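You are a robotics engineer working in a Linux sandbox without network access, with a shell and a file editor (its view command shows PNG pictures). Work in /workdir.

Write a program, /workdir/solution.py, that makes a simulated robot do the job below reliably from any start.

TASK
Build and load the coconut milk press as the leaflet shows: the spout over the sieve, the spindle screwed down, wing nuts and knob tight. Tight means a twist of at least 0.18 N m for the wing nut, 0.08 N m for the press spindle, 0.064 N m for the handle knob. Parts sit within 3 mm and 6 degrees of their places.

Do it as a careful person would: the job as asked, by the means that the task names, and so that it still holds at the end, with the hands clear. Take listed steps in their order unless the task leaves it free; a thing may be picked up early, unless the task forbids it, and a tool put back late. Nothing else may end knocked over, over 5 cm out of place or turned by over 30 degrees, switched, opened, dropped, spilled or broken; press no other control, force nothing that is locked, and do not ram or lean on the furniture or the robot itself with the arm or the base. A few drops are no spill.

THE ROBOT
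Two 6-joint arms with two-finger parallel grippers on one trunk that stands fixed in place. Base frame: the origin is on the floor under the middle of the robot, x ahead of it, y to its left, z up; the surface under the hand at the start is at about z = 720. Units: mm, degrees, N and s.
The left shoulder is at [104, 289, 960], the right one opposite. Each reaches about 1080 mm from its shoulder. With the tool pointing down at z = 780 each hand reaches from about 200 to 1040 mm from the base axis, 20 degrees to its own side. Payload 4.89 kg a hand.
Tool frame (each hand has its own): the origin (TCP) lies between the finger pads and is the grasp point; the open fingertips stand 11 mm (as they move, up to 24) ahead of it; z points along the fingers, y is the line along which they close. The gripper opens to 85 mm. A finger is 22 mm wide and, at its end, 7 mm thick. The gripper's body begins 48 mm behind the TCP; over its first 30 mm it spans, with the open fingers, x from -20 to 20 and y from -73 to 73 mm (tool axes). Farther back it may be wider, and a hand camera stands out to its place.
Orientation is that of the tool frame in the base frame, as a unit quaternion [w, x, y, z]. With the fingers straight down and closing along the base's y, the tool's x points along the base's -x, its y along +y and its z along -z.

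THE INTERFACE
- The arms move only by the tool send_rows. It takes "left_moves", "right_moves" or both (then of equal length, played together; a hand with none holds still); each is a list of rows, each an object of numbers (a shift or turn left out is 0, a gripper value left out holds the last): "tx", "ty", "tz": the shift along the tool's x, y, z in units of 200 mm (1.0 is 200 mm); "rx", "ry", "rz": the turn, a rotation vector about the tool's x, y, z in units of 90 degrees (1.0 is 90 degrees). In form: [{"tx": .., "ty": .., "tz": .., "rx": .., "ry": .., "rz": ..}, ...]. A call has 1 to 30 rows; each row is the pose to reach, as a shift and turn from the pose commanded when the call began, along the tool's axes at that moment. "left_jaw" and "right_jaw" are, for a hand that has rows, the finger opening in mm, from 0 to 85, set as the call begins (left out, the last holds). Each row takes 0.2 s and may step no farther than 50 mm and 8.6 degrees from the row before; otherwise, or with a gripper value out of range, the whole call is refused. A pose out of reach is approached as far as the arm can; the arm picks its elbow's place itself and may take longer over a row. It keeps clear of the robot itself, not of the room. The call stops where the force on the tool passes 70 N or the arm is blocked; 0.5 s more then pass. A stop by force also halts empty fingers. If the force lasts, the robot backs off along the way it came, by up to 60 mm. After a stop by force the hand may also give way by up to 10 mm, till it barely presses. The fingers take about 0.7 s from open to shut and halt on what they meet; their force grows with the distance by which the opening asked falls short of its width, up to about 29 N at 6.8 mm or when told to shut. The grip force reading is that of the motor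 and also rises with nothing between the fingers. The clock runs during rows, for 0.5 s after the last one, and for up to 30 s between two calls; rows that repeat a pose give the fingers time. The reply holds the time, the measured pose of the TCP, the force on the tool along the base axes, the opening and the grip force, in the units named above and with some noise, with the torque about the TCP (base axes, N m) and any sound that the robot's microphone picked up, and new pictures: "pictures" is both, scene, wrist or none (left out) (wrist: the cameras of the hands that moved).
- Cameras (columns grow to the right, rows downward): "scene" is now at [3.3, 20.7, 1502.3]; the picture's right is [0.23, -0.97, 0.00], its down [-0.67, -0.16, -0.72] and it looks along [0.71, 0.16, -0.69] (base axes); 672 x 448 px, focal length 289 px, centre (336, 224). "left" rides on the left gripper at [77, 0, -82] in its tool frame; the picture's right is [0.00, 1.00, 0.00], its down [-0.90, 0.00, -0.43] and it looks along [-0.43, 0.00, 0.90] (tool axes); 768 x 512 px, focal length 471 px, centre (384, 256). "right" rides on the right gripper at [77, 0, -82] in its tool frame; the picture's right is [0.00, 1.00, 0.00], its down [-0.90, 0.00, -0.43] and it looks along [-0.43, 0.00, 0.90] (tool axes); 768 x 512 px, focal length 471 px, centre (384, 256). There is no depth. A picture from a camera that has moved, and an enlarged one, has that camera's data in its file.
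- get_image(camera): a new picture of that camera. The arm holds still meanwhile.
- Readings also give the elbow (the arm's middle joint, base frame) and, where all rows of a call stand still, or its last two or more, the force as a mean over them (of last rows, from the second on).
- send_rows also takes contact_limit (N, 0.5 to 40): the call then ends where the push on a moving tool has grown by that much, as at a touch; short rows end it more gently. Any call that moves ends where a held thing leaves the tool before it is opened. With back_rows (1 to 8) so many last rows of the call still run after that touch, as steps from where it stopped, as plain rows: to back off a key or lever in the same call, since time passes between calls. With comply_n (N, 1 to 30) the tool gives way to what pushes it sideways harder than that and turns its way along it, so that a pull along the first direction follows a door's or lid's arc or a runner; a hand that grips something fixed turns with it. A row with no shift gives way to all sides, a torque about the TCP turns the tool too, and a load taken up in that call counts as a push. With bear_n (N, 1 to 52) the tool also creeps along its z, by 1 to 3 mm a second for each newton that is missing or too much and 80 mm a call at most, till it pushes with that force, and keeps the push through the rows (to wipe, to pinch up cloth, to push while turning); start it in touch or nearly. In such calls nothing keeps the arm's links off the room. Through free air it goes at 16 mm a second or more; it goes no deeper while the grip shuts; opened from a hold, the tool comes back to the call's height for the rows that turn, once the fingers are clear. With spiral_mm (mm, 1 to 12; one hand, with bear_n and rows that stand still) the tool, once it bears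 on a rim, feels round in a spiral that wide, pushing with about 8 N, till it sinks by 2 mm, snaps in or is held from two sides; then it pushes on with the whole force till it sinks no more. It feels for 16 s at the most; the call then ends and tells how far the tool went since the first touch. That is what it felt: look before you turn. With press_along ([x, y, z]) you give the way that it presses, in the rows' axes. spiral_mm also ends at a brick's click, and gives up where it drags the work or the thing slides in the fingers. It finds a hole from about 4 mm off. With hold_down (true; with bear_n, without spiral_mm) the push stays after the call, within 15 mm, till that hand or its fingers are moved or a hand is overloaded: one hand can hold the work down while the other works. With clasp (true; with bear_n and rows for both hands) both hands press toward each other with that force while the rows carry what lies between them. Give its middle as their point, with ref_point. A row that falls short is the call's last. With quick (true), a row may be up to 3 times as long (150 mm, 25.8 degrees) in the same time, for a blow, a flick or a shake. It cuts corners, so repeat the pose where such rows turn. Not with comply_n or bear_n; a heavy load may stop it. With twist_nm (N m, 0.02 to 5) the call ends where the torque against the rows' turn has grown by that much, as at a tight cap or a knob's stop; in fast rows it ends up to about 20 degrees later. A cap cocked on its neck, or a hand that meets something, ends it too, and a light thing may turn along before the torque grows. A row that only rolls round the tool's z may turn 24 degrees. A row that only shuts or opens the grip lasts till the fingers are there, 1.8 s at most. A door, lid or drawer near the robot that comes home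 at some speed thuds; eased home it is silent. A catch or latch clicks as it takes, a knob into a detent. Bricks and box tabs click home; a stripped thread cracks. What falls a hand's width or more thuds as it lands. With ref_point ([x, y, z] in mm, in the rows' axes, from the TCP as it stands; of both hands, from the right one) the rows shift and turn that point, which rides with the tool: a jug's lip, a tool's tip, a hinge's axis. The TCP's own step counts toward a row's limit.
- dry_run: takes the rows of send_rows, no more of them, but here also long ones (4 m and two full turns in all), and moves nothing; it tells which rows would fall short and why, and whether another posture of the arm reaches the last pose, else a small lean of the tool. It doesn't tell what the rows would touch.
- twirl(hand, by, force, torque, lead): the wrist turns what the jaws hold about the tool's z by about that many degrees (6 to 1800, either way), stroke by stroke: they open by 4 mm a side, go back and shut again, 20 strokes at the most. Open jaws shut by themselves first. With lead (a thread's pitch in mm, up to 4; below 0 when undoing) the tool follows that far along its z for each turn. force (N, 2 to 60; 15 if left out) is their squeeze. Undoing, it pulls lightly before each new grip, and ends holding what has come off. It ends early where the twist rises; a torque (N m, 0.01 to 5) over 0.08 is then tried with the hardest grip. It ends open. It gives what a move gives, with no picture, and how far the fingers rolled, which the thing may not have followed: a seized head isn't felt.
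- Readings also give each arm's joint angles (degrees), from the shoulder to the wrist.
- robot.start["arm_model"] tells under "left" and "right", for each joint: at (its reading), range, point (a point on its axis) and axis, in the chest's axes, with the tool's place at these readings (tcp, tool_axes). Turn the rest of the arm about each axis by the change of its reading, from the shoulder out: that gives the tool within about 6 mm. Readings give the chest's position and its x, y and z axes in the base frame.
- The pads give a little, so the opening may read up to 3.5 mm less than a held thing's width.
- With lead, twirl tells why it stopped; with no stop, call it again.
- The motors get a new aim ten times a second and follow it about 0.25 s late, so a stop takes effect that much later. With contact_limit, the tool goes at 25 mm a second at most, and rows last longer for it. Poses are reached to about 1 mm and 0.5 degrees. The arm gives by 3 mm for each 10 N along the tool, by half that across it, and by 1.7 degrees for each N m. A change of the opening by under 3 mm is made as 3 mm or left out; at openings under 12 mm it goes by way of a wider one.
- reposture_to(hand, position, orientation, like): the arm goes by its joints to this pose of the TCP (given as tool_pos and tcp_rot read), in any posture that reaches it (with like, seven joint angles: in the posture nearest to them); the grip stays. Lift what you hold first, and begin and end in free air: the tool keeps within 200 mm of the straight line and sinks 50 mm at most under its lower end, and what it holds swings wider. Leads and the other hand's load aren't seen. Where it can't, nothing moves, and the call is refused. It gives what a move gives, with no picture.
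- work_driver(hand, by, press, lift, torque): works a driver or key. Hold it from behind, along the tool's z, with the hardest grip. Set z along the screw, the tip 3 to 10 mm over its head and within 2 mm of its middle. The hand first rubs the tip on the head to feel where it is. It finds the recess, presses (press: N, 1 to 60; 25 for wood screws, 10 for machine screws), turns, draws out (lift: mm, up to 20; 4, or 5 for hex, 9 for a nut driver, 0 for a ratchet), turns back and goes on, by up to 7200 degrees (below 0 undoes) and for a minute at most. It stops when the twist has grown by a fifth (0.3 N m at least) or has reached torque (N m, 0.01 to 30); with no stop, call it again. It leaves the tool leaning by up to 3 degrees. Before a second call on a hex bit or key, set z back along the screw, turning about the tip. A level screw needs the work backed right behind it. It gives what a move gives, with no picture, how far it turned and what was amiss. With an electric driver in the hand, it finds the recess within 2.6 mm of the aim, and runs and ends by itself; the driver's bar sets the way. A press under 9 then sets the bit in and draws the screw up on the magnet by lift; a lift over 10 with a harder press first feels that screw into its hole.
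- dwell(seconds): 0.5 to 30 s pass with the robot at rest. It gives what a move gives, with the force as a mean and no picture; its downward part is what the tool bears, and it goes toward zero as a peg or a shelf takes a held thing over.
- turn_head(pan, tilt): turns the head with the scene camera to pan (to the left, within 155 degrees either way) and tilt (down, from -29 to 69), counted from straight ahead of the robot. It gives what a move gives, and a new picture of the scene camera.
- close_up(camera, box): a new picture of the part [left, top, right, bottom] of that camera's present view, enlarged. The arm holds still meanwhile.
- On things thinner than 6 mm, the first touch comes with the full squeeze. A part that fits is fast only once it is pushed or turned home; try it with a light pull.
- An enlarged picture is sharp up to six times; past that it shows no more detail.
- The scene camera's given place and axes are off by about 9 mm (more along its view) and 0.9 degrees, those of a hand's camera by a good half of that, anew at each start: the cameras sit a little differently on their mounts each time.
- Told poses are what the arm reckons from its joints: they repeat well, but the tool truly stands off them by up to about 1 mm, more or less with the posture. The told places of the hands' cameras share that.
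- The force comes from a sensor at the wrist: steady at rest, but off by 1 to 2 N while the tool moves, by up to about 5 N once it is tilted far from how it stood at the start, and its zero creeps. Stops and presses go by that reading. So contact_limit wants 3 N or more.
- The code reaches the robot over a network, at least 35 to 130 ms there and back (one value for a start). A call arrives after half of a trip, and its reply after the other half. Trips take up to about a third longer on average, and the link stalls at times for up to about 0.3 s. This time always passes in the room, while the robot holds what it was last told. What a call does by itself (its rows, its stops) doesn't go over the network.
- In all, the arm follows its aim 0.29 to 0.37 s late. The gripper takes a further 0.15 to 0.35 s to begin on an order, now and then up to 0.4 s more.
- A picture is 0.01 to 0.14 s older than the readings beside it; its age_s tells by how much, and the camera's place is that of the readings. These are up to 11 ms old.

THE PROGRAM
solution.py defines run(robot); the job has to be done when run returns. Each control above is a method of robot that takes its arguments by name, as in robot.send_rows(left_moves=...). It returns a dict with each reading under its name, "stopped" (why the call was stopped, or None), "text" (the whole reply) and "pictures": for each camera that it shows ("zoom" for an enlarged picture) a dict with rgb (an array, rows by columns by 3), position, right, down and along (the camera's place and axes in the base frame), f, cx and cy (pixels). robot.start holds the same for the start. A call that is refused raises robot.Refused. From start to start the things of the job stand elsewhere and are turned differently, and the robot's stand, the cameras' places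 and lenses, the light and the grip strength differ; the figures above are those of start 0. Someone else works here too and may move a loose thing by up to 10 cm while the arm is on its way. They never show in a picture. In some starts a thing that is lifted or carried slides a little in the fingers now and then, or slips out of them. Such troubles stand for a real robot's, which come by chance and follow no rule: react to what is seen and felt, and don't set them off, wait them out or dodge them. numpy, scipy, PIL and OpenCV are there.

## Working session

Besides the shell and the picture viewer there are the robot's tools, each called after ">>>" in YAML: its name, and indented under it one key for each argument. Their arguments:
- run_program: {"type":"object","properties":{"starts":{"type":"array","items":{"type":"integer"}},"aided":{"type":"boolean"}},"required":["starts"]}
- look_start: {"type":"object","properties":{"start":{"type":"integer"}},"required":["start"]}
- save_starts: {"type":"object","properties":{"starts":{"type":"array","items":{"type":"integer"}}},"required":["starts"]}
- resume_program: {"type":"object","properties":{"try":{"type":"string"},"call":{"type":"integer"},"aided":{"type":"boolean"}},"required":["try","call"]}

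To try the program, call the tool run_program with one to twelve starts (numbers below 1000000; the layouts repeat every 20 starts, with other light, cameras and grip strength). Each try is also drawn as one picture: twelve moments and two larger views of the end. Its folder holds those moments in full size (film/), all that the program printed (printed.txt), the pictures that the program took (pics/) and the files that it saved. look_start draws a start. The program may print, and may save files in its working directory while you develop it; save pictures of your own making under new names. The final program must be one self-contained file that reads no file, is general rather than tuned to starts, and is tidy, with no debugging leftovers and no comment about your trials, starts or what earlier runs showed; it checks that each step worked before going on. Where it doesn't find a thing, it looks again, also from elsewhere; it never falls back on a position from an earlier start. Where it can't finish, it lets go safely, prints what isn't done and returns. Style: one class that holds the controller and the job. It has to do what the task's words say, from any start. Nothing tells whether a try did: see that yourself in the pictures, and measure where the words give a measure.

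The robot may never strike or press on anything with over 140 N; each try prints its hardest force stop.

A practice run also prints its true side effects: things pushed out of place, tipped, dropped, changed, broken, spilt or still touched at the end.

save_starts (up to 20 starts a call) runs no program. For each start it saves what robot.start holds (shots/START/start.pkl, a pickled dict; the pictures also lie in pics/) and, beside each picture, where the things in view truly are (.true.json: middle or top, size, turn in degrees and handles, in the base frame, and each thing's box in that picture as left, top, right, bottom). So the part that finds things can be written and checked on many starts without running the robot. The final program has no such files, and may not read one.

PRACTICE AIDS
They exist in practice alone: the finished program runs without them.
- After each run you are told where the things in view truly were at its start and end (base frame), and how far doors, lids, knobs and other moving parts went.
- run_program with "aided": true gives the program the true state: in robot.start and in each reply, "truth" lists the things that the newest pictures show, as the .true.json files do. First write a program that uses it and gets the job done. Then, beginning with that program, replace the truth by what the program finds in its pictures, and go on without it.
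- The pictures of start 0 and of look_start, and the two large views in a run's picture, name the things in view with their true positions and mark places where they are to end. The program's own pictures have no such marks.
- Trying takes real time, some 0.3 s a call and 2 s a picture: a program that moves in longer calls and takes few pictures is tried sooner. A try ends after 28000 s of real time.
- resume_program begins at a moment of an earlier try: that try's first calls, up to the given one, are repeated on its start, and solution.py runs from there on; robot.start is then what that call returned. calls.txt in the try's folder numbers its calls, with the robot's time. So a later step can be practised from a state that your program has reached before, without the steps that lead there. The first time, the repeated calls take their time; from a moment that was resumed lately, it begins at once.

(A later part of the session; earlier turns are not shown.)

>>> run_program:
  starts: [149,152,153,145,148,144,142,147]
  aided: true

```text
start 149: the program crashed; ended at 398 s after 156 calls; force stops 0; side effects: none; picture: runs/047_start149/film.png
truly, at the start (base frame, mm): press stand middle [832.0, 3.0, 817.0], turned -88.0 degrees; catch beaker middle [716.0, 241.0, 742.0], turned -99.0 degrees; milk sieve middle [805.0, 226.0, 734.0], turned -99.0 degrees; drip pan middle [896.0, 358.0, 737.0], turned 178.0 degrees; strainer dish middle [896.0, 226.0, 733.0], turned -99.0 degrees; press cylinder middle [750.0, 402.0, 757.0], turned -99.0 degrees; coconut bundle middle [774.0, 312.0, 742.0], turned -99.0 degrees; wooden plunger middle [716.0, -210.0, 744.0], turned -88.0 degrees; cross beam middle [914.0, -278.0, 732.0], turned -88.0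 degrees; turning handle middle [825.0, -377.0, 729.0], turned -179.0 degrees; wing nut middle [823.0, -290.0, 734.0], turned 10.0 degrees; wing nut middle [683.0, -298.0, 734.0], turned -51.0 degrees; press spindle middle [801.0, -197.0, 765.0], turned -88.0 degrees; handle knob middle [673.0, -461.0, 729.0], turned -47.0 degrees; teal press tray middle [824.0, 309.0, 726.0], turned -99.0 degrees; teal spindle tray middle [809.0, -282.0, 733.0], turned -88.0 degrees
truly, at the end (base frame, mm): press stand middle [832.0, 3.0, 817.0], turned -88.0 degrees; catch beaker middle [716.0, 241.0, 742.0], turned -99.0 degrees; milk sieve middle [805.0, 226.0, 734.0], turned -99.0 degrees; drip pan middle [896.0, 358.0, 737.0], turned 178.0 degrees; strainer dish middle [896.0, 226.0, 733.0], turned -99.0 degrees; press cylinder middle [750.0, 402.0, 757.0], turned -99.0 degrees; coconut bundle middle [774.0, 312.0, 742.0], turned -99.0 degrees; cross beam middle [871.0, 5.0, 893.0], turned -88.0 degrees; turning handle middle [825.0, -377.0, 729.0], turned -179.0 degrees; wing nut middle [868.0, 93.0, 919.0], turned -133.0 degrees; press spindle middle [801.0, -197.0, 765.0], turned -88.0 degrees; handle knob middle [673.0, -461.0, 729.0], turned -47.0 degrees; teal press tray middle [824.0, 309.0, 726.0], turned -99.0 degrees
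DROP first wing nut row 2 of 24 at [ 828. -269.  958.] call 75
first wing nut: it slipped out of the fingers
DROP second wing nut row 7 of 11 at [875. -83. 967.] call 112
second wing nut: it slipped out of the fingers
second wing nut: it does not sit right
Traceback (most recent call last):
  File "solution.py", line 1621, in run
    _run0(_Spy(robot))
    ~~~~~^^^^^^^^^^^^^
  File "solution.py", line 1509, in run
    PressBuilder(robot).run()
    ~~~~~~~~~~~~~~~~~~~~~~~^^
  File "solution.py", line 1660, in _exp_run
    ok = self.persist(step.name, lambda slack: self.do(step, slack))
  File "solution.py", line 1491, in persist
    attempt(slack)
    ~~~~~~~^^^^^^^
  File "solution.py", line 1660, in <lambda>
    ok = self.persist(step.name, lambda slack: self.do(step, slack))
                                               ~~~~~~~^^^^^^^^^^^^^
  File "solution.py", line 1585, in f
    r = f0(self, *a, **k)
  File "solution.py", line 1439, in do
    arm, turn = self.fetch(step)
                ~~~~~~~~~~^^^^^^
  File "solution.py", line 1585, in f
    r = f0(self, *a, **k)
  File "solution.py", line 1272, in fetch
    thing, self.astray = self.astray or self.find(part), None
                                        ~~~~~~~~~^^^^^^
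  File "solution.py", line 1585, in f
    r = f0(self, *a, **k)
  File "solution.py", line 1090, in find
    picture, found = self.survey(arm, middle, roll)
                     ~~~~~~~~~~~^^^^^^^^^^^^^^^^^^^
  File "solution.py", line 1585, in f
    r = f0(self, *a, **k)
  File "solution.py", line 1054, in survey
    for thing in self.candidates(picture, {id(part): part for part in wanted}.values(), middle, 290):
                 ~~~~~~~~~~~~~~~^^^^^^^^^^^^^^^^^^^^^^^^^^^^^^^^^^^^^^^^^^^^^^^^^^^^^^^^^^^^^^^^^^^^
  File "solution.py", line 1068, in candidates
    for thing in detect(picture, part, level(*middle[:3, 3] + 2 * UP), radius, self.floor_at, doubt)
                 ~~~~~~^^^^^^^^^^^^^^^^^^^^^^^^^^^^^^^^^^^^^^^^^^^^^^^^^^^^^^^^^^^^^^^^^^^^^^^^^^^^^
  File "solution.py", line 1573, in detect
    r = _detect0(picture, part, middle, radius, floor_at, doubt)
  File "solution.py", line 594, in detect
    best = scores.argmax()
ValueError: attempt to get argmax of an empty sequence

start 152: the program crashed; ended at 433 s after 167 calls; force stops 0; side effects: none; picture: runs/047_start152/film.png
truly, at the start (base frame, mm): press stand middle [860.0, 3.0, 817.0], turned -97.0 degrees; catch beaker middle [698.0, 200.0, 742.0], turned -88.0 degrees; milk sieve middle [788.0, 204.0, 734.0], turned -88.0 degrees; drip pan middle [845.0, 351.0, 737.0], turned -88.0 degrees; strainer dish middle [877.0, 223.0, 733.0], turned -88.0 degrees; press cylinder middle [698.0, 365.0, 757.0], turned -88.0 degrees; coconut bundle middle [740.0, 282.0, 742.0], turned -88.0 degrees; wooden plunger middle [715.0, -211.0, 744.0], turned -95.0 degrees; cross beam middle [903.0, -301.0, 732.0], turned -95.0 degrees; turning handle middle [823.0, -352.0, 729.0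], turned 60.0 degrees; wing nut middle [667.0, -294.0, 734.0], turned -143.0 degrees; wing nut middle [711.0, -411.0, 734.0], turned 17.0 degrees; press spindle middle [800.0, -208.0, 765.0], turned -95.0 degrees; handle knob middle [789.0, -253.0, 733.0], turned 160.0 degrees; teal spindle tray middle [799.0, -293.0, 733.0], turned -95.0 degrees; teal press tray middle [789.0, 289.0, 726.0], turned -88.0 degrees
truly, at the end (base frame, mm): press stand middle [860.0, 3.0, 817.0], turned -97.0 degrees; catch beaker middle [698.0, 200.0, 742.0], turned -88.0 degrees; milk sieve middle [788.0, 204.0, 734.0], turned -88.0 degrees; drip pan middle [845.0, 351.0, 737.0], turned -88.0 degrees; strainer dish middle [877.0, 223.0, 733.0], turned -88.0 degrees; press cylinder middle [698.0, 365.0, 757.0], turned -88.0 degrees; coconut bundle middle [740.0, 282.0, 742.0], turned -88.0 degrees; cross beam middle [900.0, -2.0, 893.0], turned 83.0 degrees; turning handle middle [823.0, -352.0, 729.0], turned 60.0 degrees; wing nut middle [911.0, 85.0, 919.0], turned 39.0 degrees; wing nut middle [820.0, -244.0, 732.0], turned 37.0 degrees; teal press tray middle [789.0, 289.0, 726.0], turned -88.0 degrees; press leaflet middle [1125.0, 92.0, 853.0], turned -96.0 degrees
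DROP first wing nut row 4 of 29 at [ 721. -228.  958.] call 90
first wing nut: it slipped out of the fingers
DROP second wing nut row 4 of 10 at [ 870. -121.  946.] call 128
second wing nut: it slipped out of the fingers
Traceback (most recent call last):
  File "solution.py", line 1621, in run
    _run0(_Spy(robot))
    ~~~~~^^^^^^^^^^^^^
  File "solution.py", line 1509, in run
    PressBuilder(robot).run()
    ~~~~~~~~~~~~~~~~~~~~~~~^^
  File "solution.py", line 1660, in _exp_run
    ok = self.persist(step.name, lambda slack: self.do(step, slack))
  File "solution.py", line 1491, in persist
    attempt(slack)
    ~~~~~~~^^^^^^^
  File "solution.py", line 1660, in <lambda>
    ok = self.persist(step.name, lambda slack: self.do(step, slack))
                                               ~~~~~~~^^^^^^^^^^^^^
  File "solution.py", line 1585, in f
    r = f0(self, *a, **k)
  File "solution.py", line 1439, in do
    arm, turn = self.fetch(step)
                ~~~~~~~~~~^^^^^^
  File "solution.py", line 1585, in f
    r = f0(self, *a, **k)
  File "solution.py", line 1272, in fetch
    thing, self.astray = self.astray or self.find(part), None
                                        ~~~~~~~~~^^^^^^
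  File "solution.py", line 1585, in f
    r = f0(self, *a, **k)
  File "solution.py", line 1090, in find
    picture, found = self.survey(arm, middle, roll)
                     ~~~~~~~~~~~^^^^^^^^^^^^^^^^^^^
  File "solution.py", line 1585, in f
    r = f0(self, *a, **k)
  File "solution.py", line 1054, in survey
    for thing in self.candidates(picture, {id(part): part for part in wanted}.values(), middle, 290):
                 ~~~~~~~~~~~~~~~^^^^^^^^^^^^^^^^^^^^^^^^^^^^^^^^^^^^^^^^^^^^^^^^^^^^^^^^^^^^^^^^^^^^
  File "solution.py", line 1068, in candidates
    for thing in detect(picture, part, level(*middle[:3, 3] + 2 * UP), radius, self.floor_at, doubt)
                 ~~~~~~^^^^^^^^^^^^^^^^^^^^^^^^^^^^^^^^^^^^^^^^^^^^^^^^^^^^^^^^^^^^^^^^^^^^^^^^^^^^^
  File "solution.py", line 1573, in detect
    r = _detect0(picture, part, middle, radius, floor_at, doubt)
  File "solution.py", line 594, in detect
    best = scores.argmax()
ValueError: attempt to get argmax of an empty sequence

start 153: the program ran to its end; ended at 3030 s after 677 calls; force stops 0; side effects: none; picture: runs/047_start153/film.png
truly, at the start (base frame, mm): press stand middle [775.0, -45.0, 817.0], turned -176.0 degrees; catch beaker middle [591.0, 219.0, 742.0], turned -105.0 degrees; milk sieve middle [678.0, 195.0, 734.0], turned -105.0 degrees; drip pan middle [777.0, 318.0, 737.0], turned -105.0 degrees; strainer dish middle [769.0, 186.0, 733.0], turned -105.0 degrees; press cylinder middle [641.0, 376.0, 757.0], turned -105.0 degrees; coconut bundle middle [655.0, 284.0, 742.0], turned -105.0 degrees; wooden plunger middle [622.0, -267.0, 744.0], turned -98.0 degrees; cross beam middle [804.0, -368.0, 732.0], turned -98.0 degrees; turning handle middle [734.0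, -404.0, 729.0], turned -98.0 degrees; wing nut middle [606.0, -441.0, 734.0], turned -5.0 degrees; wing nut middle [564.0, -393.0, 734.0], turned 168.0 degrees; press spindle middle [707.0, -269.0, 765.0], turned -98.0 degrees; handle knob middle [693.0, -354.0, 733.0], turned -56.0 degrees; teal press tray middle [705.0, 276.0, 726.0], turned -105.0 degrees; teal spindle tray middle [700.0, -354.0, 733.0], turned -98.0 degrees
truly, at the end (base frame, mm): press stand middle [775.0, -45.0, 817.0], turned -176.0 degrees; catch beaker middle [591.0, 219.0, 742.0], turned -105.0 degrees; milk sieve middle [678.0, 195.0, 734.0], turned -105.0 degrees; drip pan middle [777.0, 318.0, 737.0], turned -105.0 degrees; strainer dish middle [769.0, 186.0, 733.0], turned -105.0 degrees; press cylinder middle [641.0, 376.0, 757.0], turned -105.0 degrees; coconut bundle middle [655.0, 284.0, 742.0], turned -105.0 degrees; wooden plunger middle [622.0, -267.0, 744.0], turned -98.0 degrees; cross beam middle [777.0, -84.0, 893.0], turned -176.0 degrees; turning handle middle [734.0, -404.0, 729.0], turned -98.0 degrees; wing nut middle [735.0, -175.0, 727.0], turned -124.0 degrees; press spindle middle [764.0, -69.0, 791.0], turned -42.0 degrees; handle knob middle [693.0, -354.0, 733.0], turned -56.0 degrees; ladle middle [417.0, 875.0, 802.0], turned -11.0 degrees; teal spindle tray middle [700.0, -354.0, 733.0], turned -98.0 degrees
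truly, parts that move: kitchen scale tare button slides from 0 (shut) to 2 (open) mm: -0 at the start, -0 to -0 on the way, -0 at the end
DROP first wing nut row 6 of 12 at [ 837. -106.  950.] call 59
first wing nut: it slipped out of the fingers
second wing nut: no hand can get at it
second wing nut: it is not where it was seen
second wing nut: it is not where it was seen
second wing nut: it is not where it was seen
second wing nut: it is not to be seen
second wing nut: no hand can get at it
second wing nut: it is not where it was seen
second wing nut: it is not where it was seen
FAILED second wing nut [([865.0, -80.0, 919.0], 0), ([735.0, -175.0, 727.0], 121)]
DROP press spindle row 7 of 11 at [777. -83. 996.] call 426
press spindle: it slipped out of the fingers
press spindle: it does not sit right
press spindle: no hand can get at it
press spindle: it is not where it was seen
press spindle: no hand can get at it
press spindle: no hand can get at it
press spindle: no hand can get at it
press spindle: it is not to be seen
FAILED press spindle [([764.0, -69.0, 791.0], 80)]

start 145: the program ran to its end; ended at 346 s after 174 calls; force stops 0; side effects: none; picture: runs/047_start145/film.png
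truly, at the start (base frame, mm): press stand middle [826.0, 147.0, 817.0], turned 165.0 degrees; catch beaker middle [667.0, 382.0, 742.0], turned -85.0 degrees; milk sieve middle [757.0, 390.0, 734.0], turned -85.0 degrees; drip pan middle [807.0, 540.0, 737.0], turned -85.0 degrees; strainer dish middle [845.0, 413.0, 733.0], turned -85.0 degrees; press cylinder middle [660.0, 547.0, 757.0], turned -85.0 degrees; coconut bundle middle [705.0, 465.0, 742.0], turned -85.0 degrees; wooden plunger middle [658.0, -71.0, 744.0], turned -90.0 degrees; cross beam middle [853.0, -146.0, 732.0], turned -90.0 degrees; turning handle middle [762.0, -250.0, 729.0], turned -2.0 degrees; wing nut middle [681.0, -171.0, 734.0], turned -73.0 degrees; wing nut middle [787.0, -92.0, 734.0], turned -64.0 degrees; press spindle middle [743.0, -61.0, 765.0], turned -90.0 degrees; handle knob middle [727.0, -308.0, 729.0], turned -142.0 degrees; teal spindle tray middle [748.0, -146.0, 733.0], turned -90.0 degrees
truly, at the end (base frame, mm): press stand middle [826.0, 147.0, 817.0], turned 165.0 degrees; catch beaker middle [667.0, 382.0, 742.0], turned -85.0 degrees; milk sieve middle [757.0, 390.0, 734.0], turned -85.0 degrees; drip pan middle [807.0, 540.0, 737.0], turned -85.0 degrees; strainer dish middle [845.0, 413.0, 733.0], turned -85.0 degrees; press cylinder middle [660.0, 547.0, 757.0], turned -85.0 degrees; coconut bundle middle [705.0, 465.0, 742.0], turned -85.0 degrees; wooden plunger middle [658.0, -71.0, 744.0], turned -90.0 degrees; cross beam middle [816.0, 107.0, 893.0], turned -15.0 degrees; turning handle middle [762.0, -250.0, 729.0], turned -2.0 degrees; wing nut middle [901.0, 85.0, 919.0], turned -136.0 degrees; wing nut middle [731.0, 131.0, 919.0], turned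 28.0 degrees; press spindle middle [816.0, 107.0, 914.0], turned 120.0 degrees; handle knob middle [727.0, -308.0, 729.0], turned -142.0 degrees; teal press tray middle [754.0, 475.0, 726.0], turned -85.0 degrees
DROP first wing nut row 4 of 16 at [820. -41. 960.] call 59
first wing nut: it slipped out of the fingers
DROP second wing nut row 6 of 13 at [743.  66. 964.] call 97
second wing nut: it slipped out of the fingers
DROP press spindle row 6 of 23 at [764. -11. 988.] call 148
press spindle: it slipped out of the fingers

start 148: the program ran to its end; ended at 632 s after 248 calls; force stops 0; side effects: none; picture: runs/047_start148/film.png
truly, at the start (base frame, mm): press stand middle [832.0, -57.0, 817.0], turned -81.0 degrees; catch beaker middle [707.0, 220.0, 742.0], turned -107.0 degrees; milk sieve middle [794.0, 194.0, 734.0], turned -107.0 degrees; drip pan middle [896.0, 315.0, 737.0], turned -107.0 degrees; strainer dish middle [884.0, 182.0, 733.0], turned -107.0 degrees; press cylinder middle [761.0, 376.0, 757.0], turned -107.0 degrees; coconut bundle middle [773.0, 283.0, 742.0], turned -107.0 degrees; wooden plunger middle [693.0, -277.0, 744.0], turned -88.0 degrees; cross beam middle [890.0, -346.0, 732.0], turned -88.0 degrees; turning handle middle [767.0, -438.0, 729.0], turned 148.0 degrees; wing nut middle [663.0, -396.0, 734.0], turned 3.0 degrees; wing nut middle [741.0, -346.0, 734.0], turned -173.0 degrees; press spindle middle [777.0, -265.0, 765.0], turned -88.0 degrees; handle knob middle [693.0, -342.0, 733.0], turned 178.0 degrees; teal spindle tray middle [785.0, -349.0, 733.0], turned -88.0 degrees; teal press tray middle [823.0, 274.0, 726.0], turned -107.0 degrees
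truly, at the end (base frame, mm): press stand middle [832.0, -57.0, 817.0], turned -80.0 degrees; catch beaker middle [707.0, 220.0, 742.0], turned -107.0 degrees; milk sieve middle [794.0, 194.0, 734.0], turned -107.0 degrees; drip pan middle [896.0, 315.0, 737.0], turned -107.0 degrees; strainer dish middle [884.0, 182.0, 733.0], turned -107.0 degrees; press cylinder middle [761.0, 376.0, 757.0], turned -107.0 degrees; coconut bundle middle [773.0, 283.0, 742.0], turned -107.0 degrees; wooden plunger middle [667.0, -257.0, 744.0], turned -70.0 degrees; cross beam middle [872.0, -50.0, 893.0], turned -81.0 degrees; turning handle middle [767.0, -438.0, 729.0], turned 148.0 degrees; wing nut middle [857.0, 36.0, 919.0], turned 25.0 degrees; wing nut middle [886.0, -137.0, 919.0], turned -161.0 degrees; press spindle middle [872.0, -50.0, 914.0], turned 100.0 degrees; handle knob middle [692.0, -342.0, 733.0], turned 178.0 degrees; ladle middle [517.0, 875.0, 802.0], turned -11.0 degrees
DROP first wing nut row 4 of 17 at [ 716. -279.  949.] call 62
first wing nut: it slipped out of the fingers
DROP second wing nut row 3 of 12 at [ 789. -276.  958.] call 98
second wing nut: it slipped out of the fingers
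DROP press spindle row 3 of 12 at [ 809. -192.  988.] call 130
press spindle: it slipped out of the fingers

start 144: the program crashed; ended at 1199 s after 318 calls; force stops 0; side effects: none; picture: runs/047_start144/film.png
truly, at the start (base frame, mm): press stand middle [759.0, -62.0, 817.0], turned 11.0 degrees; catch beaker middle [685.0, 216.0, 742.0], turned -106.0 degrees; milk sieve middle [772.0, 191.0, 734.0], turned -106.0 degrees; drip pan middle [872.0, 313.0, 737.0], turned -106.0 degrees; strainer dish middle [862.0, 181.0, 733.0], turned -106.0 degrees; press cylinder middle [737.0, 373.0, 757.0], turned -106.0 degrees; coconut bundle middle [750.0, 280.0, 742.0], turned -106.0 degrees; wooden plunger middle [708.0, -271.0, 744.0], turned -90.0 degrees; cross beam middle [903.0, -346.0, 732.0], turned -90.0 degrees; turning handle middle [758.0, -511.0, 725.0], turned -179.0 degrees; wing nut middle [719.0, -384.0, 734.0], turned 158.0 degrees; wing nut middle [780.0, -309.0, 734.0], turned 179.0 degrees; press spindle middle [793.0, -261.0, 765.0], turned -90.0 degrees; handle knob middle [780.0, -441.0, 733.0], turned -153.0 degrees; teal spindle tray middle [798.0, -346.0, 733.0], turned -90.0 degrees
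truly, at the end (base frame, mm): press stand middle [758.0, -63.0, 817.0], turned 12.0 degrees; catch beaker middle [685.0, 216.0, 742.0], turned -106.0 degrees; milk sieve middle [772.0, 191.0, 734.0], turned -106.0 degrees; drip pan middle [872.0, 313.0, 737.0], turned -106.0 degrees; strainer dish middle [862.0, 181.0, 733.0], turned -106.0 degrees; press cylinder middle [737.0, 373.0, 757.0], turned -106.0 degrees; coconut bundle middle [750.0, 280.0, 742.0], turned -106.0 degrees; cross beam middle [750.0, -24.0, 893.0], turned 12.0 degrees; turning handle middle [758.0, -511.0, 725.0], turned -179.0 degrees; wing nut middle [664.0, -41.0, 919.0], turned 146.0 degrees; handle knob middle [780.0, -441.0, 733.0], turned -153.0 degrees; teal press tray middle [800.0, 271.0, 726.0], turned -106.0 degrees; ladle middle [517.0, 875.0, 802.0], turned -11.0 degrees
mmanded pose is now the measured one
second wing nut: no hand can get at it
second wing nut: it is not where it was seen
second wing nut: the right arm was stopped: stopped in row 7 (right hand): the arm was blocked (forearm on something outside); the commanded pose is now the measured one
Traceback (most recent call last):
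  File "solution.py", line 1621, in run
    _run0(_Spy(robot))
    ~~~~~^^^^^^^^^^^^^
  File "solution.py", line 1509, in run
    PressBuilder(robot).run()
    ~~~~~~~~~~~~~~~~~~~~~~~^^
  File "solution.py", line 1660, in _exp_run
    ok = self.persist(step.name, lambda slack: self.do(step, slack))
  File "solution.py", line 1491, in persist
    attempt(slack)
    ~~~~~~~^^^^^^^
  File "solution.py", line 1660, in <lambda>
    ok = self.persist(step.name, lambda slack: self.do(step, slack))
                                               ~~~~~~~^^^^^^^^^^^^^
  File "solution.py", line 1585, in f
    r = f0(self, *a, **k)
  File "solution.py", line 1439, in do
    arm, turn = self.fetch(step)
                ~~~~~~~~~~^^^^^^
  File "solution.py", line 1585, in f
    r = f0(self, *a, **k)
  File "solution.py", line 1272, in fetch
    thing, self.astray = self.astray or self.find(part), None
                                        ~~~~~~~~~^^^^^^
  File "solution.py", line 1585, in f
    r = f0(self, *a, **k)
  File "solution.py", line 1090, in find
    picture, found = self.survey(arm, middle, roll)
                     ~~~~~~~~~~~^^^^^^^^^^^^^^^^^^^
  File "solution.py", line 1585, in f
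    r = f0(self, *a, **k)
  File "solution.py", line 1054, in survey
    for thing in self.candidates(picture, {id(part): part for part in wanted}.values(), middle, 290):
                 ~~~~~~~~~~~~~~~^^^^^^^^^^^^^^^^^^^^^^^^^^^^^^^^^^^^^^^^^^^^^^^^^^^^^^^^^^^^^^^^^^^^
  File "solution.py", line 1068, in candidates
    for thing in detect(picture, part, level(*middle[:3, 3] + 2 * UP), radius, self.floor_at, doubt)
                 ~~~~~~^^^^^^^^^^^^^^^^^^^^^^^^^^^^^^^^^^^^^^^^^^^^^^^^^^^^^^^^^^^^^^^^^^^^^^^^^^^^^
  File "solution.py", line 1573, in detect
    r = _detect0(picture, part, middle, radius, floor_at, doubt)
  File "solution.py", line 594, in detect
    best = scores.argmax()
ValueError: attempt to get argmax of an empty sequence

start 142: the program ran to its end; ended at 468 s after 222 calls; force stops 0; side effects: none; picture: runs/047_start142/film.png
truly, at the start (base frame, mm): press stand middle [802.0, 144.0, 817.0], turned -93.0 degrees; catch beaker middle [670.0, 363.0, 742.0], turned -95.0 degrees; milk sieve middle [760.0, 354.0, 734.0], turned -95.0 degrees; drip pan middle [836.0, 493.0, 737.0], turned -95.0 degrees; strainer dish middle [851.0, 361.0, 733.0], turned -95.0 degrees; press cylinder middle [692.0, 526.0, 757.0], turned -95.0 degrees; coconut bundle middle [722.0, 438.0, 742.0], turned -95.0 degrees; wooden plunger middle [658.0, -71.0, 744.0], turned -90.0 degrees; cross beam middle [868.0, -163.0, 732.0], turned -91.0 degrees; turning handle middle [788.0, -191.0, 729.0], turned -90.0 degrees; wing nut middle [725.0, -140.0, 734.0], turned -74.0 degrees; wing nut middle [614.0, -206.0, 734.0], turned -104.0 degrees; press spindle middle [743.0, -61.0, 765.0], turned -90.0 degrees; handle knob middle [739.0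, -248.0, 733.0], turned -37.0 degrees; teal press tray middle [773.0, 438.0, 726.0], turned -95.0 degrees; teal spindle tray middle [748.0, -146.0, 733.0], turned -90.0 degrees
truly, at the end (base frame, mm): press stand middle [802.0, 144.0, 817.0], turned -93.0 degrees; catch beaker middle [670.0, 363.0, 742.0], turned -95.0 degrees; milk sieve middle [760.0, 354.0, 734.0], turned -95.0 degrees; drip pan middle [836.0, 493.0, 737.0], turned -95.0 degrees; strainer dish middle [851.0, 361.0, 733.0], turned -95.0 degrees; press cylinder middle [692.0, 526.0, 757.0], turned -95.0 degrees; coconut bundle middle [722.0, 438.0, 742.0], turned -95.0 degrees; wooden plunger middle [658.0, -71.0, 744.0], turned -90.0 degrees; cross beam middle [843.0, 143.0, 893.0], turned 87.0 degrees; turning handle middle [788.0, -191.0, 729.0], turned -90.0 degrees; wing nut middle [838.0, 54.0, 919.0], turned -153.0 degrees; wing nut middle [846.0, 230.0, 919.0], turned 61.0 degrees; press spindle middle [843.0, 143.0, 914.0], turned 162.0 degrees; handle knob middle [739.0, -248.0, 733.0], turned -37.0 degrees; teal press tray middle [773.0, 438.0, 726.0], turned -95.0 degrees
DROP first wing nut row 6 of 15 at [792.  60. 962.] call 75
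first wing nut: it slipped out of the fingers
DROP second wing nut row 2 of 15 at [841. -36. 956.] call 156
second wing nut: it slipped out of the fingers
DROP press spindle row 6 of 23 at [772.  -3. 997.] call 194
press spindle: it slipped out of the fingers

start 147: the program crashed; ended at 2020 s after 462 calls; force stops 0; side effects: none; picture: runs/047_start147/film.png
truly, at the start (base frame, mm): press stand middle [718.0, 54.0, 817.0], turned 168.0 degrees; catch beaker middle [609.0, 270.0, 742.0], turned -86.0 degrees; milk sieve middle [699.0, 276.0, 734.0], turned -86.0 degrees; drip pan middle [752.0, 425.0, 737.0], turned -86.0 degrees; strainer dish middle [788.0, 297.0, 733.0], turned -86.0 degrees; press cylinder middle [605.0, 435.0, 757.0], turned -86.0 degrees; coconut bundle middle [648.0, 353.0, 742.0], turned -86.0 degrees; wooden plunger middle [629.0, -160.0, 744.0], turned -105.0 degrees; cross beam middle [798.0, -281.0, 732.0], turned -105.0 degrees; turning handle middle [730.0, -271.0, 729.0], turned -128.0 degrees; wing nut middle [647.0, -224.0, 734.0], turned 0.0 degrees; wing nut middle [697.0, -383.0, 734.0], turned 173.0 degrees; press spindle middle [713.0, -171.0, 765.0], turned -105.0 degrees; handle knob middle [570.0, -218.0, 733.0], turned -115.0 degrees; teal spindle tray middle [697.0, -255.0, 733.0], turned -105.0 degrees; teal press tray middle [698.0, 361.0, 726.0], turned -86.0 degrees
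truly, at the end (base frame, mm): press stand middle [718.0, 54.0, 817.0], turned 168.0 degrees; catch beaker middle [609.0, 270.0, 742.0], turned -86.0 degrees; milk sieve middle [699.0, 276.0, 734.0], turned -86.0 degrees; drip pan middle [752.0, 425.0, 737.0], turned -86.0 degrees; strainer dish middle [788.0, 297.0, 733.0], turned -86.0 degrees; press cylinder middle [605.0, 435.0, 757.0], turned -86.0 degrees; coconut bundle middle [648.0, 353.0, 742.0], turned -86.0 degrees; cross beam middle [709.0, 15.0, 893.0], turned 168.0 degrees; turning handle middle [730.0, -271.0, 729.0], turned -128.0 degrees; wing nut middle [845.0, -203.0, 731.0], turned 51.0 degrees; wing nut middle [796.0, -4.0, 919.0], turned -163.0 degrees; press spindle middle [713.0, -171.0, 765.0], turned -105.0 degrees; teal press tray middle [698.0, 361.0, 726.0], turned -86.0 degrees
nut: it does not sit right
second wing nut: no hand can get at it
second wing nut: it is not where it was seen
second wing nut: it is not where it was seen
second wing nut: it is not where it was seen
second wing nut: it is not where it was seen
second wing nut: it is not where it was seen
Traceback (most recent call last):
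  File "solution.py", line 1621, in run
    _run0(_Spy(robot))
    ~~~~~^^^^^^^^^^^^^
  File "solution.py", line 1509, in run
    PressBuilder(robot).run()
    ~~~~~~~~~~~~~~~~~~~~~~~^^
  File "solution.py", line 1660, in _exp_run
    ok = self.persist(step.name, lambda slack: self.do(step, slack))
  File "solution.py", line 1491, in persist
    attempt(slack)
    ~~~~~~~^^^^^^^
  File "solution.py", line 1660, in <lambda>
    ok = self.persist(step.name, lambda slack: self.do(step, slack))
                                               ~~~~~~~^^^^^^^^^^^^^
  File "solution.py", line 1585, in f
    r = f0(self, *a, **k)
  File "solution.py", line 1439, in do
    arm, turn = self.fetch(step)
                ~~~~~~~~~~^^^^^^
  File "solution.py", line 1585, in f
    r = f0(self, *a, **k)
  File "solution.py", line 1272, in fetch
    thing, self.astray = self.astray or self.find(part), None
                                        ~~~~~~~~~^^^^^^
  File "solution.py", line 1585, in f
    r = f0(self, *a, **k)
  File "solution.py", line 1090, in find
    picture, found = self.survey(arm, middle, roll)
                     ~~~~~~~~~~~^^^^^^^^^^^^^^^^^^^
  File "solution.py", line 1585, in f
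    r = f0(self, *a, **k)
  File "solution.py", line 1054, in survey
    for thing in self.candidates(picture, {id(part): part for part in wanted}.values(), middle, 290):
                 ~~~~~~~~~~~~~~~^^^^^^^^^^^^^^^^^^^^^^^^^^^^^^^^^^^^^^^^^^^^^^^^^^^^^^^^^^^^^^^^^^^^
  File "solution.py", line 1068, in candidates
    for thing in detect(picture, part, level(*middle[:3, 3] + 2 * UP), radius, self.floor_at, doubt)
                 ~~~~~~^^^^^^^^^^^^^^^^^^^^^^^^^^^^^^^^^^^^^^^^^^^^^^^^^^^^^^^^^^^^^^^^^^^^^^^^^^^^^
  File "solution.py", line 1573, in detect
    r = _detect0(picture, part, middle, radius, floor_at, doubt)
  File "solution.py", line 594, in detect
    best = scores.argmax()
ValueError: attempt to get argmax of an empty sequence
```

```bash
cd /workdir; for s in 149 152 147; do echo == $s; grep -n -B7 "Traceback" runs/047_start$s/log.txt | cut -c1-200 | head -7; done; echo == 144; grep -n -B6 -A3 "blocked" runs/047_start144/log.txt | grep -v '!!' | cut -c1-200 | head -40; cat runs/047_start144/printed.txt | cut -c1-150 | head -12
```

```text
== 149
323- 153  394.4     > r 8 {'right_jaw': 85.0} [810.0 321.2 868.8] j7=1 w=85.2 F[1.4 0.7 -1.6] T[0.07 0.13 -0.05] 
324- 154  394.4     > get_image right
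325- 154  394.4    closer at (738.1 585.1 719.8 y89.8 t6.4) wing nut rest 121 margin 0.11 TRUE (868.0 93.0 908.0 y-133.0 t0.0) tilt 0
326- 154  394.4       seen rest 121 (778.8 581.3 719.8 y88.8 t5.5) margin 0.21 score 0.11
327- 154  394.4    SURVEY right
328- 155  398.4     > r 19 {'right_jaw': 85.0} [809.1 319.6 910.2] j7=1 w=85.2 F[1.6 0.8 -1.8] T[0.05 0.14 -0.06] 
329- 156  398.4     > get_image right
== 152
342- 165  427.3       seen rest 121 (927.6 407.0 723.5 y28.4 t1.2) margin 0.06 score -0.04
343- 165  427.3       seen rest 121 (938.5 341.9 723.8 y0.6 t4.8) margin 0.06 score -0.04
344- 165  427.3       seen rest 121 (929.1 403.0 724.0 y24.5 t0.3) margin 0.01 score -0.09
345- 165  427.3       seen rest 121 (918.5 436.8 713.9 y71.6 t0.5) margin 0.05 score -0.15
346- 165  427.3    SURVEY right
347- 166  432.9     > r 19 {'right_jaw': 85.0} [837.5 297.3 906.9] j7=0 w=85.2 F[-0.1 -0.5 -1.5] T[0.17 -0.09 0.06] 
348- 167  432.9     > get_image right
== 147
1045- 460 2015.6       seen rest 121 (906.1 628.7 721.4 y96.1 t8.3) margin 0.14 score 0.04
1046- 460 2015.6       seen rest 121 (924.1 626.4 722.4 y96.9 t8.9) margin 0.13 score 0.03
1047- 460 2015.6       seen rest 121 (919.5 619.8 725.2 y94.9 t8.3) margin 0.13 score -0.07
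1048- 460 2015.6       seen rest 121 (908.6 642.4 715.5 y94.4 t7.8) margin 0.13 score -0.07
1049- 460 2015.6    SURVEY right
1050- 461 2020.2     > r 21 {'right_jaw': 85.0} [751.2 385.3 909.7] j7=0 w=85.1 F[1.0 0.9 -0.7] T[0.01 -0.03 0.00] 
1051- 462 2020.2     > get_image right
== 144
343- 168  430.6    closer at (725.1 536.1 720.1 y89.8 t9.0) wing nut rest 121 margin 0.15 TRUE (665.0 -39.0 908.0 y-155.0 t0.0) tilt 0
344- 168  430.6       seen rest 121 (773.4 534.9 720.0 y87.9 t4.4) margin 0.14 score 0.04
345- 168  430.6       seen rest 121 (759.8 535.2 719.9 y85.8 t5.0) margin 0.13 score 0.03
346- 168  430.6       seen rest 121 (738.3 535.2 719.9 y89.7 t4.4) margin 0.12 score 0.02
347- 168  430.6       seen rest 121 (737.8 565.1 698.4 y89.6 t4.6) margin 0.16 score -0.04
348- 168  430.6    LOOK_CLOSER right wing nut
349: 169  436.2     > r 7 {'right_jaw': 85.0} [841.8 303.1 854.7] j7=0 w=85.3 F[0.1 -0.3 0.4] T[0.02 0.02 0.03] STOP row 7 (right hand): the arm was blocked (forearm on something ou
354- 169  436.2 CLEAR_HANDS
355- 170  438.9  > r 9 {'contact_limit': 9} [841.4 301.5 892.8] j7=0 w=85.3 F[0.4 0.3 0.6] T[-0.08 0.07 0.00] 
356- 170  438.9 DO second wing nut
--
700- 312 1156.8    loose knob (780.3 -440.8 724.0 y-0.0 t0.0) handle (757.9 -510.8 720.0 y-2.2 t0.0) plunger (702.6 -316.6 724.0 y-0.0 t0.0) spindle (793.5 -260.2 724.0 y-26.4 t0.0) tray (798.6 -345.0
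701- 312 1156.8    SURVEY right
702- 313 1178.1     > r 18 {'right_jaw': 85.0} [707.6 195.0 1011.9] j7=0 w=85.3 F[0.6 0.0 0.3] T[-0.03 0.06 0.01] 
703- 314 1178.1     > get_image right
704- 314 1178.1    loose nut (862.8 350.9 724.0 y35.6 t0.0) knob (780.3 -440.8 724.0 y-0.0 t0.0) handle (757.9 -510.8 720.0 y-2.2 t0.0) plunger (702.6 -316.6 724.0 y-0.0 t0.0) spindle (793.5 -260.2 72
705- 314 1178.1    LOOK_CLOSER right wing nut
706: 315 1195.5     > r 7 {'right_jaw': 85.0} [854.1 279.9 852.4] j7=1 w=85.3 F[0.0 0.3 0.5] T[-0.08 0.02 -0.03] STOP row 7 (right hand): the arm was blocked (forearm on something ou
711- 315 1195.5 CLEAR_HANDS
712- 316 1198.0  > r 9 {'contact_limit': 9} [853.7 279.0 892.0] j7=1 w=85.3 F[0.3 0.2 -0.1] T[-0.05 0.01 0.00] 
713- 316 1198.0 DO second wing nut
DROP first wing nut row 6 of 12 at [670. -77. 948.] call 75
first wing nut: it slipped out of the fingers
DROP second wing nut row 3 of 13 at [ 723. -178.  957.] call 123
second wing nut: it slipped out of the fingers
second wing nut: the right arm was stopped: stopped in row 7 (right hand): the arm was blocked (forearm on something outside); the commanded pose is n
second wing nut: no hand can get at it
second wing nut: it is not where it was seen
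second wing nut: the right arm was stopped: stopped in row 7 (right hand): the arm was blocked (forearm on something outside); the commanded pose is n
Traceback (most recent call last):
```

```bash
cd /workdir; f() { awk -v a=$2 -v b=$3 '$1>=a && $1<=b' runs/047_start$1/log.txt | grep -E "found|closer at|seen rest|measure |held |!! do|SET_DOWN|DRAG |jaw': (0|[1-6])" | sed 's/wing nut/nut/; s/press spindle/spindle/; s/  */ /g' | cut -c1-165 | head -$4; }; echo 152; f 152 128 150 16; echo 147; f 147 60 260 45; echo 153;  f 153 59 130 14
```

```text
152
 128 229.9 > r 4 {'right_jaw': 29.7} [869.8 -121.1 945.6] j7=2 w=30.0 F[0.3 -1.0 0.4] T[0.13 0.03 0.02] 
 128 229.9 !! do it slipped out of the fingers
 133 250.2 closer at (818.2 -199.6 723.9 y-48.1 t1.5) nut rest 90 margin 0.10 TRUE (820.0 -244.0 718.0 y37.0 t0.0) tilt 90
 135 253.8 closer at (822.6 -252.0 723.8 y-51.6 t3.9) nut rest 90 margin 0.06 TRUE (820.0 -244.0 718.0 y37.0 t0.0) tilt 90
 135 253.8 seen rest 90 (823.4 -252.8 723.7 y-55.8 t16.7) margin 0.17 score 0.07
 135 253.8 seen rest 121 (828.1 -251.7 717.6 y-49.8 t20.6) margin 0.11 score 0.01
 135 253.8 seen rest 121 (818.3 -196.1 715.4 y-141.7 t7.0) margin 0.03 score -0.07
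 135 253.8 seen rest 90 (827.5 -252.3 715.6 y-54.2 t11.2) margin 0.12 score -0.08
 139 279.1 closer at (793.5 -206.9 724.0 y138.6 t9.0) nut rest 90 margin 0.02 TRUE (820.0 -244.0 718.0 y37.0 t0.0) tilt 90
 139 279.1 seen rest 90 (824.6 -252.8 722.8 y-54.7 t14.4) margin 0.15 score 0.05
 139 279.1 seen rest 90 (820.1 -206.8 719.6 y-80.0 t6.1) margin 0.08 score -0.02
 139 279.1 seen rest 90 (826.8 -204.6 704.9 y-87.6 t3.3) margin 0.06 score -0.14
 139 279.1 seen rest 90 (835.1 -255.0 707.0 y-50.3 t14.5) margin 0.06 score -0.14
 145 317.1 closer at (792.5 -256.9 724.1 y-109.1 t1.8) nut rest 121 margin 0.02 TRUE (820.0 -244.0 718.0 y37.0 t0.0) tilt 90
 145 317.1 seen rest 121 (826.7 -252.1 723.2 y-50.4 t21.2) margin 0.03 score -0.07
 145 317.1 seen rest 121 (834.7 -251.3 706.4 y-49.4 t18.4) margin 0.07 score -0.13
147
 60 113.5 > r 4 {'right_jaw': 29.7} [795.8 -3.3 969.4] j7=3 w=29.7 F[-0.3 0.3 -0.3] T[-0.06 -0.05 0.01] heard: thud
 60 113.5 !! do it slipped out of the fingers
 64 117.4 measure nut exp (796.2 -2.8 908.4 y18.1 t0.0) got (796.3 -4.5 908.4 y12.7 t0.0) sup 0.22 TRUE (845.0 -203.0 718.0 y51.0 t0.0) tilt 121
 67 121.1 measure nut exp (795.9 -3.2 908.9 y17.9 t0.0) got (800.7 -4.8 908.9 y53.0 t0.0) sup 0.28 TRUE (845.0 -203.0 718.0 y51.0 t0.0) tilt 121
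 70 126.5 measure nut exp (796.1 -3.4 908.4 y17.9 t0.0) got (796.1 -3.6 908.4 y14.8 t0.0) sup 0.14 TRUE (845.0 -203.0 718.0 y51.0 t0.0) tilt 121
 70 126.5 !! do it does not sit right
 72 129.9 found nut rest 0 (696.6 -383.0 724.0 y-6.7 t0.0) margin 0.31 TRUE (697.0 -383.0 724.0 y173.0 t0.0) tilt 0
 73 133.8 > r 7 {'right_jaw': 14.0} [710.3 -384.8 804.4] j7=-2 w=14.1 F[-0.5 0.5 0.0] T[-0.06 -0.08 0.01] 
 74 133.8 measure nut exp (696.6 -383.0 724.0 y-6.7 t0.0) got (697.1 -383.1 724.0 y-6.7 t0.0) sup 0.89 TRUE (697.0 -383.0 724.0 y173.0 t0.0) tilt 0
 77 138.9 > r 1 {'right_jaw': 0.0} [710.1 -384.3 759.7] j7=-2 w=4.0 F[-0.3 0.0 0.3] T[-0.01 -0.07 0.01] 
 78 140.9 SET_DOWN right
 80 142.3 measure nut exp (710.3 -362.2 754.1 y-6.7 t0.0) got (710.3 -361.7 754.1 y-5.7 t0.0) sup 0.81 TRUE (710.0 -362.0 754.0 y173.0 t0.0) tilt 1
 80 142.3 held [13.0 0.2 35.7] [2.1 179.8 -0.0]
 83 148.4 > r 1 {'right_jaw': 14.0} [723.1 -364.4 759.9] j7=1 w=14.1 F[-0.1 0.2 0.3] T[0.00 -0.05 0.01] 
 86 152.9 found nut rest 0 (709.6 -362.1 724.0 y-7.2 t0.0) margin 0.30 TRUE (710.0 -363.0 724.0 y172.0 t0.0) tilt 0
 87 156.8 > r 7 {'right_jaw': 26.7} [709.3 -363.3 804.8] j7=0 w=26.4 F[0.1 0.1 0.1] T[0.00 -0.02 0.02] 
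 88 156.8 measure nut exp (709.6 -362.1 724.0 y-7.2 t0.0) got (710.1 -362.3 724.0 y-7.2 t0.0) sup 0.87 TRUE (710.0 -363.0 724.0 y172.0 t0.0) tilt 0
 91 162.4 > r 1 {'right_jaw': 0.0} [710.3 -362.2 750.4] j7=0 w=16.7 F[-0.1 0.5 0.6] T[-0.05 -0.03 0.02] 
 94 167.5 measure nut exp (794.7 -2.9 940.9 y18.0 t0.1) got (794.8 -2.8 940.9 y18.0 t0.1) sup 0.75 TRUE (795.0 -4.0 941.0 y-163.0 t0.0) tilt 0
 94 167.5 held [0.1 0.1 26.4] [-0.0 -179.6 0.3]
 101 177.8 > r 1 {'right_jaw': 26.7} [796.2 -3.4 935.1] j7=2 w=26.8 F[-0.2 0.4 -0.1] T[-0.06 -0.06 0.00] 
 104 180.7 measure nut exp (796.1 -2.9 908.6 y18.0 t0.0) got (796.4 -3.2 908.6 y17.4 t0.0) sup 0.87 TRUE (796.0 -4.0 908.0 y-163.0 t0.0) tilt 0
 106 180.7 measure nut exp (796.5 -3.2 908.6 y17.5 t0.0) got (796.4 -3.2 908.6 y17.6 t0.0) sup 0.90 TRUE (796.0 -4.0 908.0 y-163.0 t0.0) tilt 0
 110 201.4 closer at (850.6 -206.8 724.1 y-38.6 t2.2) nut rest 121 margin 0.25 TRUE (845.0 -203.0 718.0 y51.0 t0.0) tilt 121
 110 201.4 seen rest 121 (850.7 -207.0 723.9 y-39.4 t1.8) margin 0.28 score 0.08
 114 229.3 closer at (442.4 -44.4 719.8 y71.1 t3.3) nut rest 90 margin 0.10 TRUE (796.0 -4.0 908.0 y-163.0 t0.0) tilt 0
 116 234.8 closer at (427.9 -351.8 719.9 y179.8 t14.2) nut rest 121 margin 0.02 TRUE (845.0 -203.0 718.0 y51.0 t0.0) tilt 121
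 120 258.2 closer at (809.2 290.6 724.2 y126.2 t4.3) nut rest 90 margin 0.02 TRUE (796.0 -4.0 908.0 y-163.0 t0.0) tilt 0
 120 258.2 seen rest 121 (861.3 303.9 706.4 y40.2 t8.7) margin 0.05 score -0.15
 124 283.9 closer at (820.2 -410.3 719.7 y1.6 t11.8) nut rest 121 margin 0.08 TRUE (845.0 -203.0 718.0 y51.0 t0.0) tilt 121
 126 289.1 closer at (564.4 -215.7 723.8 y124.7 t1.6) nut rest 90 margin 0.04 TRUE (845.0 -203.0 718.0 y51.0 t0.0) tilt 121
 130 312.2 closer at (607.6 280.2 723.9 y129.7 t4.1) nut rest 121 margin 0.02 TRUE (796.0 -4.0 908.0 y-163.0 t0.0) tilt 0
 132 317.6 closer at (577.1 295.8 723.8 y5.9 t1.7) nut rest 121 margin 0.00 TRUE (796.0 -4.0 908.0 y-163.0 t0.0) tilt 0
 136 339.6 closer at (788.1 -119.9 720.1 y75.1 t0.5) nut rest 90 margin 0.10 TRUE (845.0 -203.0 718.0 y51.0 t0.0) tilt 121
 138 346.4 closer at (712.0 273.8 724.3 y130.9 t5.6) nut rest 90 margin 0.02 TRUE (796.0 -4.0 908.0 y-163.0 t0.0) tilt 0
 146 401.0 closer at (831.4 467.6 724.1 y11.4 t15.1) nut rest 121 margin 0.13 TRUE (796.0 -4.0 908.0 y-163.0 t0.0) tilt 0
 146 401.0 seen rest 121 (804.7 503.5 723.5 y71.2 t3.4) margin 0.05 score -0.05
 146 401.0 seen rest 121 (846.4 418.0 723.6 y5.2 t4.6) margin 0.09 score -0.11
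 146 401.0 seen rest 121 (862.9 428.6 711.1 y5.1 t4.6) margin 0.07 score -0.13
 146 401.0 seen rest 121 (862.9 429.4 711.2 y4.7 t4.7) margin 0.06 score -0.14
 148 406.6 closer at (790.8 636.1 720.0 y89.8 t9.6) nut rest 121 margin 0.12 TRUE (796.0 -4.0 908.0 y-163.0 t0.0) tilt 0
 148 406.6 seen rest 121 (845.6 626.3 722.8 y95.9 t7.6) margin 0.14 score 0.04
 148 406.6 seen rest 121 (856.2 643.3 715.2 y95.9 t9.1) margin 0.08 score -0.12
 152 430.7 closer at (609.9 -35.6 719.9 y80.4 t15.2) nut rest 121 margin 0.10 TRUE (796.0 -4.0 908.0 y-163.0 t0.0) tilt 0
 154 435.2 closer at (723.2 -142.0 723.5 y-51.6 t11.8) nut rest 90 margin 0.04 TRUE (845.0 -203.0 718.0 y51.0 t0.0) tilt 121
153
 59 107.7 > r 4 {'right_jaw': 29.7} [836.6 -106.0 949.8] j7=-4 w=30.0 F[-0.4 0.6 -0.6] T[-0.09 -0.08 -0.02] heard: thud
 59 107.7 !! do it slipped out of the fingers
 62 112.4 found nut rest 0 (606.6 -441.4 724.0 y-5.5 t0.0) margin 0.31 TRUE (606.0 -441.0 724.0 y-5.0 t0.0) tilt 0
 63 116.0 > r 7 {'right_jaw': 26.7} [606.1 -442.6 804.7] j7=-11 w=26.5 F[-0.5 1.2 0.3] T[-0.15 -0.07 0.00] 
 64 116.0 measure nut exp (606.6 -441.4 724.0 y-5.5 t0.0) got (606.6 -441.3 724.0 y-5.5 t0.0) sup 0.82 TRUE (606.0 -441.0 724.0 y-5.0 t0.0) tilt 0
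 67 121.2 > r 1 {'right_jaw': 0.0} [606.9 -441.3 750.5] j7=-11 w=16.8 F[-0.6 -0.1 0.6] T[0.01 -0.10 0.00] 
 70 126.3 measure nut exp (865.1 -79.9 941.5 y18.4 t0.1) got (865.0 -80.2 941.5 y18.1 t0.1) sup 0.73 TRUE (864.0 -80.0 941.0 y18.0 t0.0) tilt 0
 70 126.3 held [0.2 -0.3 26.4] [0.8 -179.9 0.2]
 77 135.1 > r 1 {'right_jaw': 26.7} [865.6 -79.6 935.2] j7=-5 w=27.3 F[-0.7 -0.4 0.1] T[0.04 -0.11 0.01] 
 80 138.0 measure nut exp (865.5 -79.5 908.2 y18.6 t0.0) got (865.8 -79.5 908.2 y18.6 t0.0) sup 0.79 TRUE (865.0 -80.0 908.0 y19.0 t0.0) tilt 0
 82 138.0 measure nut exp (865.9 -79.4 908.2 y18.6 t0.0) got (865.9 -79.4 908.2 y18.4 t0.0) sup 0.75 TRUE (865.0 -80.0 908.0 y19.0 t0.0) tilt 0
 86 158.3 closer at (726.0 -261.7 723.8 y-51.9 t13.3) nut rest 90 margin 0.20 TRUE (735.0 -175.0 714.0 y-124.0 t0.0) tilt 121
 88 161.8 closer at (729.7 -171.1 719.7 y146.2 t2.1) nut rest 121 margin 0.14 TRUE (735.0 -175.0 714.0 y-124.0 t0.0) tilt 121
 88 161.8 seen rest 121 (729.2 -171.3 720.2 y146.4 t3.0) margin 0.16 score 0.06
```

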